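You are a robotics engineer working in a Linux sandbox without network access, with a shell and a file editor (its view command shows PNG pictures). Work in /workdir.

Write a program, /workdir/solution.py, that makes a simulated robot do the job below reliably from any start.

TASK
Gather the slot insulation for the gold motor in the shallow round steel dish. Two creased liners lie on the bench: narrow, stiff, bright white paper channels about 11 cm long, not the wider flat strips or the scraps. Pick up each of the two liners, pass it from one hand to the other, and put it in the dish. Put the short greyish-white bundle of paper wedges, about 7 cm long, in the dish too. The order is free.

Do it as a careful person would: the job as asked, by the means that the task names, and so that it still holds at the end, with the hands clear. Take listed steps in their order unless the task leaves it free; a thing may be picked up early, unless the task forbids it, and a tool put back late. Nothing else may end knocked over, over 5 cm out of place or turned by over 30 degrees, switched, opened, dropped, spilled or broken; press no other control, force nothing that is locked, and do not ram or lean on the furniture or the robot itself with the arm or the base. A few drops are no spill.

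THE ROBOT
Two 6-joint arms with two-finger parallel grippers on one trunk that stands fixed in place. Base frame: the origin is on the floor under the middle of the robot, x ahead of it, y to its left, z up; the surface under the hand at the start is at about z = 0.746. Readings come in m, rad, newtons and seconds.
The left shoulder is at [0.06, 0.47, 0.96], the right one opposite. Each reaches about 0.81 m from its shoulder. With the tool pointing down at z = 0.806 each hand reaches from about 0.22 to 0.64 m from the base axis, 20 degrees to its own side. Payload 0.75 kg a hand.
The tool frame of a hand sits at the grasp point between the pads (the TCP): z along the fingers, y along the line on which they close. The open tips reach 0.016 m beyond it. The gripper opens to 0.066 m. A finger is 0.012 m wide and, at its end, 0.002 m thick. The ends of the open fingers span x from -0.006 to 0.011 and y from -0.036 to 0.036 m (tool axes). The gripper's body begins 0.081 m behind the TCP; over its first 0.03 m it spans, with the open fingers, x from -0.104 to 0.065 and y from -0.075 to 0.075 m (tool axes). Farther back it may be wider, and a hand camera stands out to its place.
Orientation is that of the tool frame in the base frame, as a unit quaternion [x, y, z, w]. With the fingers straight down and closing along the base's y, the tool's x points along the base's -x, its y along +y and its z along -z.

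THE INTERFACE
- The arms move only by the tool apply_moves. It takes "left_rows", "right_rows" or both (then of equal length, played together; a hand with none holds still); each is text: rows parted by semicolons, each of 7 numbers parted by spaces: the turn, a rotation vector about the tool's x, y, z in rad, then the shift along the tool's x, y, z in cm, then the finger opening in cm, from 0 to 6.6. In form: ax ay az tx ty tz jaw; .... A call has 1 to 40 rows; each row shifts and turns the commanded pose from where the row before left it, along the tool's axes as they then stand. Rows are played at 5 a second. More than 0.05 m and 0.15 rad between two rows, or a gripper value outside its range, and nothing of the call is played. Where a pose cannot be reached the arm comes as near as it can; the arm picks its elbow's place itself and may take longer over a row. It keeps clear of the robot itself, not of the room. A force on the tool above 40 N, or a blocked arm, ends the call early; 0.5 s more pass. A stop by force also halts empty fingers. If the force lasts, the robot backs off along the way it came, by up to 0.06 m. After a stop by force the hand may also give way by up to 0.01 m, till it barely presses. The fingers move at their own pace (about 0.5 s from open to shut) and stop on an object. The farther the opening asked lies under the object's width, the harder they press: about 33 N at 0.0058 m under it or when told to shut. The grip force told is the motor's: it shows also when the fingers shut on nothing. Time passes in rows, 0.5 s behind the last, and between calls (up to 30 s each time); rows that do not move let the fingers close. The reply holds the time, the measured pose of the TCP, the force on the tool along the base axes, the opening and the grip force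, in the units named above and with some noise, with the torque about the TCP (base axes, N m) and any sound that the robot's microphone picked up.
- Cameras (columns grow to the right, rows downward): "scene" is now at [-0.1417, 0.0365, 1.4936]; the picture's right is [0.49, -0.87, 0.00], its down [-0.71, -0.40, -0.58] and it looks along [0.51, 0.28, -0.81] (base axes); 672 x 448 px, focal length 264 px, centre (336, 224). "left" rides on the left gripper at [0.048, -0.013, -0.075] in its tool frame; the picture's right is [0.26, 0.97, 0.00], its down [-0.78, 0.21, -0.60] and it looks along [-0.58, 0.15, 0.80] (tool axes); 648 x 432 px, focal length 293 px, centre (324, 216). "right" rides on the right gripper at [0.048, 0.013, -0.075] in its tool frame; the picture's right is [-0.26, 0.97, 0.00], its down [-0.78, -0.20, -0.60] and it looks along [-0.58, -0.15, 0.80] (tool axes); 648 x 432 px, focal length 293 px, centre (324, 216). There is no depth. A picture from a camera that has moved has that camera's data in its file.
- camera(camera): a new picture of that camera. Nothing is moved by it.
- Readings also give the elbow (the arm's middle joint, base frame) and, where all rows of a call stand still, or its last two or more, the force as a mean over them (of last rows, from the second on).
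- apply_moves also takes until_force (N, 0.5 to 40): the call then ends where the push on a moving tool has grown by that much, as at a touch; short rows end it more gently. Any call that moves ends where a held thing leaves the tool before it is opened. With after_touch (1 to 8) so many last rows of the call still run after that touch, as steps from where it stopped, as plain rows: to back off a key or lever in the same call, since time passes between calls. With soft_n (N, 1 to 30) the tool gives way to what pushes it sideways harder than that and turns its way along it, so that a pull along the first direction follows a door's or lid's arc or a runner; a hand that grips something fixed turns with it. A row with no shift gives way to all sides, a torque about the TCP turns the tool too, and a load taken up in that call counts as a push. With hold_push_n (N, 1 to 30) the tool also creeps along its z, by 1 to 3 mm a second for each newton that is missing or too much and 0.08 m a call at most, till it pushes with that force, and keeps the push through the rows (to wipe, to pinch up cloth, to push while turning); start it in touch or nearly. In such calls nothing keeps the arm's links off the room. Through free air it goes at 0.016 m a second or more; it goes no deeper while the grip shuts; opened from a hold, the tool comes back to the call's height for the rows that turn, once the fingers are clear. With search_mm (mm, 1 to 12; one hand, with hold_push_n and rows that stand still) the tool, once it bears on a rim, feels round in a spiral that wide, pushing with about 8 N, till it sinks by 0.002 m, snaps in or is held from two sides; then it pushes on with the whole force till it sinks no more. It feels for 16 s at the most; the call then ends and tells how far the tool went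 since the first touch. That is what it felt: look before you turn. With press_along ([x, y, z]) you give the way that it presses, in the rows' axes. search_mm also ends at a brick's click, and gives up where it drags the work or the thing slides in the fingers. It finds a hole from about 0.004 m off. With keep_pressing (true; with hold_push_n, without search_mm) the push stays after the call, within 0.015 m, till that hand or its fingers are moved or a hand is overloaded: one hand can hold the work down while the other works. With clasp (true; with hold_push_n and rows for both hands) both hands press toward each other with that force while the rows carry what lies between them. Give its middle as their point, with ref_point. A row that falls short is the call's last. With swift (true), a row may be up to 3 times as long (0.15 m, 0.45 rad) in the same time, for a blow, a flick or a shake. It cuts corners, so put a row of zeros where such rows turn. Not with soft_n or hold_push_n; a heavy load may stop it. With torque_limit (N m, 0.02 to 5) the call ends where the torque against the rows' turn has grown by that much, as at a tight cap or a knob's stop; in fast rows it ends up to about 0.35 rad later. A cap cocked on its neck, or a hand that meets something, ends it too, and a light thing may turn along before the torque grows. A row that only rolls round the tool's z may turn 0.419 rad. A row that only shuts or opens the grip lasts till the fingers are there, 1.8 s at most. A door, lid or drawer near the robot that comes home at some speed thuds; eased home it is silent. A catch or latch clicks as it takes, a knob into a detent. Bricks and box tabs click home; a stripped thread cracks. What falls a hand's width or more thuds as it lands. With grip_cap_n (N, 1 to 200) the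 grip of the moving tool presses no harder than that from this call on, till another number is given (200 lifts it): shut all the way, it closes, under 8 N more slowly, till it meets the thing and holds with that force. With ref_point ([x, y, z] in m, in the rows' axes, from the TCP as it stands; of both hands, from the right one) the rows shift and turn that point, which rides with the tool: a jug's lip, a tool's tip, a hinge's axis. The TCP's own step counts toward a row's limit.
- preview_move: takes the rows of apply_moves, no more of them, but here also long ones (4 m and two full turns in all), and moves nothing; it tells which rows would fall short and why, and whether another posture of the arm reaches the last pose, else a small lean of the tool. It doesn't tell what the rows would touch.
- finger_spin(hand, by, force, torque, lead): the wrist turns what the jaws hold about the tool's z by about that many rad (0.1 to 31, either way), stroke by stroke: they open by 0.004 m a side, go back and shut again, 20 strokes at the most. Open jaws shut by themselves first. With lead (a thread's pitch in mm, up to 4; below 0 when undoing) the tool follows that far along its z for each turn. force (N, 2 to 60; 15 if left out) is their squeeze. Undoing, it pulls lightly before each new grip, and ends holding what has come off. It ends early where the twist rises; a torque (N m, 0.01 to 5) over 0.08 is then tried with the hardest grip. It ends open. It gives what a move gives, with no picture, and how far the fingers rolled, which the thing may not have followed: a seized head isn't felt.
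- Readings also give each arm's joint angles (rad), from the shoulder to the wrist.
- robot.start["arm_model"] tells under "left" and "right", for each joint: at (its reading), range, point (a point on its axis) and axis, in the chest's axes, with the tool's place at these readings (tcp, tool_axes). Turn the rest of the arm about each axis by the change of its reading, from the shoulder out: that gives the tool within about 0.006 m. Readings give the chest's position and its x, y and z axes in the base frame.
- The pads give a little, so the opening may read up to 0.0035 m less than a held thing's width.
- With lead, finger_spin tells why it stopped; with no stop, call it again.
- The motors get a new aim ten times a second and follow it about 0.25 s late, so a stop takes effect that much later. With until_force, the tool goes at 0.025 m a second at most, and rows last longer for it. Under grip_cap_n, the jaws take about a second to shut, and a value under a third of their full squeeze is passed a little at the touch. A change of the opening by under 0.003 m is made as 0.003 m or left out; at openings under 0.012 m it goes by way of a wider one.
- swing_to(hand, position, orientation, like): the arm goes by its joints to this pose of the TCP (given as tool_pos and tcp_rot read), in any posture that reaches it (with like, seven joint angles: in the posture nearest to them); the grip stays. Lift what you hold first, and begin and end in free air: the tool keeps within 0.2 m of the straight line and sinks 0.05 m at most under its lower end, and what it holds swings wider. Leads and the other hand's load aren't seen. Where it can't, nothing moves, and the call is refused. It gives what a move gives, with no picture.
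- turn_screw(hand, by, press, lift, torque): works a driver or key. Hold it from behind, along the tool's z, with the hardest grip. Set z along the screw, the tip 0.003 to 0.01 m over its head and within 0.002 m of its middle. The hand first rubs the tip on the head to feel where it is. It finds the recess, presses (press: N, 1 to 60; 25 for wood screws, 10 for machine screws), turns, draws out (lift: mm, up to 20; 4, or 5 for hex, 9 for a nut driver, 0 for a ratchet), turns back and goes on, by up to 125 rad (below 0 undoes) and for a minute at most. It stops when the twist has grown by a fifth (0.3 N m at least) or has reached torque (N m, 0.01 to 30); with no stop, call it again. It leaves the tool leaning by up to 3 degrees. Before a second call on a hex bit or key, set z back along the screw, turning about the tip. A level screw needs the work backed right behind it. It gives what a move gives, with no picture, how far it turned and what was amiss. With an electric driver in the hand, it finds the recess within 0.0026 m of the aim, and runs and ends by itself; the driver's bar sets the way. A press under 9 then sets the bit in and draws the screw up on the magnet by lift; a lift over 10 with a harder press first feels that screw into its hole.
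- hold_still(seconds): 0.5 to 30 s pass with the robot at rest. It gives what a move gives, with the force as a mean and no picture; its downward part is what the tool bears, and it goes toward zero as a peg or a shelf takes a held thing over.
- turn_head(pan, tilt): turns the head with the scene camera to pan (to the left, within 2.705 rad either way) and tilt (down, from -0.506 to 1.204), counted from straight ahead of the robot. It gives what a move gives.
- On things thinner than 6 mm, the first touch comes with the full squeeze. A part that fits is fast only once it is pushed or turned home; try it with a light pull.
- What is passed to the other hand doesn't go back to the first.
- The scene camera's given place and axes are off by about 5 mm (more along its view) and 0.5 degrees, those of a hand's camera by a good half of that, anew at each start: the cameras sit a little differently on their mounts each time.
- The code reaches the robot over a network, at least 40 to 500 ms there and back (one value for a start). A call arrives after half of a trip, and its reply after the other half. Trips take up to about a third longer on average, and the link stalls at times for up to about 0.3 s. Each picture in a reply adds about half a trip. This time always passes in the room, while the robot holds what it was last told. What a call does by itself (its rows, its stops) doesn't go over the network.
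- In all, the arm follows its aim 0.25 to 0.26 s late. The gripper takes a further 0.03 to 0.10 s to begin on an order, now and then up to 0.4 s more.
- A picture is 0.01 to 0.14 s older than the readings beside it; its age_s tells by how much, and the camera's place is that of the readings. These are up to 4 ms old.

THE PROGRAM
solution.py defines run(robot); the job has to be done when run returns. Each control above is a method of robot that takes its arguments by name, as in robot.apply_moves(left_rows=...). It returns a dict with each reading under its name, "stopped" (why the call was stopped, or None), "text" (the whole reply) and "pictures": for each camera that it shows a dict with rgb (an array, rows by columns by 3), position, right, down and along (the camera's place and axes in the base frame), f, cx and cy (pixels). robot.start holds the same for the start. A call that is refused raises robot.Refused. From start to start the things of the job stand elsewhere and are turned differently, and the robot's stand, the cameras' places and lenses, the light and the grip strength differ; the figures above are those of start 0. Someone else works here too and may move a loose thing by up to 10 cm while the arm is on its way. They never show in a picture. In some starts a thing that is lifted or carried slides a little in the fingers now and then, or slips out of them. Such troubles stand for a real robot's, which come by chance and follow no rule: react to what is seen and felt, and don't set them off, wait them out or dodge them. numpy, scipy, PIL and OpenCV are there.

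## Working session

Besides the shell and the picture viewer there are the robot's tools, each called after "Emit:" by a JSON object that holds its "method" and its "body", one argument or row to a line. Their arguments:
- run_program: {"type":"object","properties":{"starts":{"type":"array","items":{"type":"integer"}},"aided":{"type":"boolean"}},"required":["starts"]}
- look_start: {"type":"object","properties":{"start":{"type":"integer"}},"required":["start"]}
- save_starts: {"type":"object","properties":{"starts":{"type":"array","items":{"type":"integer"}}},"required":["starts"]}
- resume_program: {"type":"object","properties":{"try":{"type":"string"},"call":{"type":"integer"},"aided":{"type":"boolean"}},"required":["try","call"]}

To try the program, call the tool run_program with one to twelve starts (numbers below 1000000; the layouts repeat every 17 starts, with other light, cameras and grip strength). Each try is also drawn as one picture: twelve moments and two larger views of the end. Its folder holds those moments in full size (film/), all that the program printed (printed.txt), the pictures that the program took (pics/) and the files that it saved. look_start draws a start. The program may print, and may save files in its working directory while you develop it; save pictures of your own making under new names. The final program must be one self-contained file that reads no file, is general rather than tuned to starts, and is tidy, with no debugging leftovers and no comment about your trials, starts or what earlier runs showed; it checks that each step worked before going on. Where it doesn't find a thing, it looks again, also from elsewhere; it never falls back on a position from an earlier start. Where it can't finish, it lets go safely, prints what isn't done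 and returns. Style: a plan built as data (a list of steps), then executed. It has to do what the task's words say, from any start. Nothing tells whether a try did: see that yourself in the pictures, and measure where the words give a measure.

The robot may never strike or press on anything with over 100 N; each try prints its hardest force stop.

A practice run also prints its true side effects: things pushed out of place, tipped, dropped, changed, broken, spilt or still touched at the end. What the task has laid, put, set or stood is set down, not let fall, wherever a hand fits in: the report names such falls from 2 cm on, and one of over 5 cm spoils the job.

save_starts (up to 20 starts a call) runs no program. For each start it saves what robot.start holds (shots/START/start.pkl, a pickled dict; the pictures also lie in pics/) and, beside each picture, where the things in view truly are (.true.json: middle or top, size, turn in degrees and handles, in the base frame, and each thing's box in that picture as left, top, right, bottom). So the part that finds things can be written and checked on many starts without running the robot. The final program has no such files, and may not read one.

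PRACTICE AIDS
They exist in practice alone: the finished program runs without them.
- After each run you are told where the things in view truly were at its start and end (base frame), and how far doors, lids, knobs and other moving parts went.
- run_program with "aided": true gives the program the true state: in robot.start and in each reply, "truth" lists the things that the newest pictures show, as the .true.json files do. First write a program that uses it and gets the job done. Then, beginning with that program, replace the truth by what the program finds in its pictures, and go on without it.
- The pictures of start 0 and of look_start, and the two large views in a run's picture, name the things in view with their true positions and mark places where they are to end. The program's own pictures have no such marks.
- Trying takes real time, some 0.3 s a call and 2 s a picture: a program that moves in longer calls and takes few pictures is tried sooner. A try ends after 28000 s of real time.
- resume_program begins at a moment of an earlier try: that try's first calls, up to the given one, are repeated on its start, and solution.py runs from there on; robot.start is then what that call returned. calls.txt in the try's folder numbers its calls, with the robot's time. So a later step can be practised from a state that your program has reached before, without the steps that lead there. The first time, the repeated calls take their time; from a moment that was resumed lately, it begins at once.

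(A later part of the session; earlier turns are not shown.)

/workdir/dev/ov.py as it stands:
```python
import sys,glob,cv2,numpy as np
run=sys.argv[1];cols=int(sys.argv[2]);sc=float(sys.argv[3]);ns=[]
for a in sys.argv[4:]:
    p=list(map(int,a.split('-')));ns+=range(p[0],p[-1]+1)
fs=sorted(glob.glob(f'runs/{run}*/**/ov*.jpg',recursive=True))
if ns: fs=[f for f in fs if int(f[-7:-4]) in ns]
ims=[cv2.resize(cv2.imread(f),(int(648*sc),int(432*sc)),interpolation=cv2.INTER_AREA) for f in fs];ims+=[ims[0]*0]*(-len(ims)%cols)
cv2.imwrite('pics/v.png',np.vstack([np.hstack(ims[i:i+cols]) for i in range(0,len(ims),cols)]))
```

```bash
cd /workdir; tail -24 runs/015_start28/notes.txt | cut -c1-200; python3 dev/ov.py 015_start28 3 0.7 30-35; ls runs/015_start28/pics | tail -4; python3 - <<'E'
import cv2,glob,numpy as np
a=cv2.imread('/workdir/pics/v.png');f=sorted(glob.glob('/workdir/runs/015_start28/pics/*.png'))[-1];b=cv2.imread(f)
b=np.vstack([b,np.zeros((a.shape[0]-b.shape[0],b.shape[1],3),np.uint8)]);cv2.imwrite('/workdir/pics/v.png',np.hstack([a,b]))
E
```

```text
118 lower [ 1.5 -1.5 14. ] lag 21.0 Fz 8.7 4.85
118 placed [  1.5   1.5 -15.1] wanted [  0.    0.  -11.1] [-49.8 -20.8  44.7  -1.   34.7   2.3]
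121 206s go_home left
122 travel left arch 0.0 off [ 1.6 -1.9  2.3] [ -0.1 -95.8  92.4  -0.5  92.5  -0.1]
123 213s pick_up right 2
124 travel right arch 0.0 off [-1.3 -0.9 -3.8] [ 52.3 -61.7 102.9 -30.4  40.9  80.7]
125 #27 wedge ok 0.82 d [-15.    7.8  -6.6] r [-0.1  0.1  3.4] skew [ 0.1 -1.3 -0.8] sz [-0.3  1.7] play [-0.1 -0.  -0. ]
127 #28 wedge ok 0.77 d [-15.7   2.8  -5.5] r [0.1 0.1 4.6] skew [ 2.7 -1.6 -0.9] sz [-0.5  0.8] play [ 0.1  0.4 -0. ]
130 #29 wedge ok 0.78 d [-14.3   4.2  -3.8] r [-0.2 -0.4  3.4] skew [ 2.  -2.8 -2.1] sz [-0.2  0.3] play [ 0.8 -0.6  0.2]
139 lower [-0.3  0.4  2.3] lag 0.0 Fz 11.6 5.0
140 #30 wedge ok 0.69 d [-15.2   3.7  -4.5] r [-0.4 -0.3  3.6] skew [ 2.3 -2.1 -2.2] sz [-0.7  1. ] play [-0.8  0.3  0.1]
140 touch [-0.4  1.  -3. ] grip [  0. -23.   0.]
141 closed right 20.2 16.1
143 #31 wedge ok 0.61 d [ 0.5 -0.1 -1.2] r [-0.  -0.9  0.2] skew [-0.  0. -0.] sz [-0.2  1.2] play [-0.   1.   0.1]
143 240s put_in_dish right 2
144 travel right arch 0.0 off [-1.  -0.4 -0.8] [ 46.6 -61.7  81.1  -3.5  48.2   8.7]
145 #32 dish ok 0.94 d [-0.1  1.   3.3] r [ 0.6 -0.3 -0. ] skew [ 3.9  1.5 -1.6] sz [ 0.4 -2.5] play [ 0. -0.  0.]
146 #33 wedge NO 0.54 d [-9.9 -0.  -0.2] r [ 0.3 -0.4  0.6] skew [-0.  0. -0.] sz [-0.6 -0.8] play [0.2 0.3 0. ]
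148 #34 dish ok 0.93 d [0.3 5.8 4.3] r [ 1.2  0.1 -0. ] skew [ 3.1  0.7 -2.7] sz [ 0.9 -3.4] play [ 0.3 -0.2 -0. ]
150 #35 dish ok 0.8 d [0.3 5.2 4. ] r [ 0.9  0.  -0. ] skew [ 3.2  0.8 -2.8] sz [ 1.  -3.2] play [-0.3  0.2 -0. ]
159 lower [1.5 0.8 5.8] lag 0.0 Fz 8.4 4.7
159 placed [  1.6  -0.8 -17.6] wanted [  0.    0.  -21.8] [ 44.2 -33.6  63.4   3.6  35.6   3.9]
162 265s go_home right
163 travel right arch 0.08 off [-0.2 -0.8  1.4] [  0.1 -95.8  92.6  -0.3  92.9  -0. ]
177_right.json
177_right.png
191_right.json
191_right.png
```

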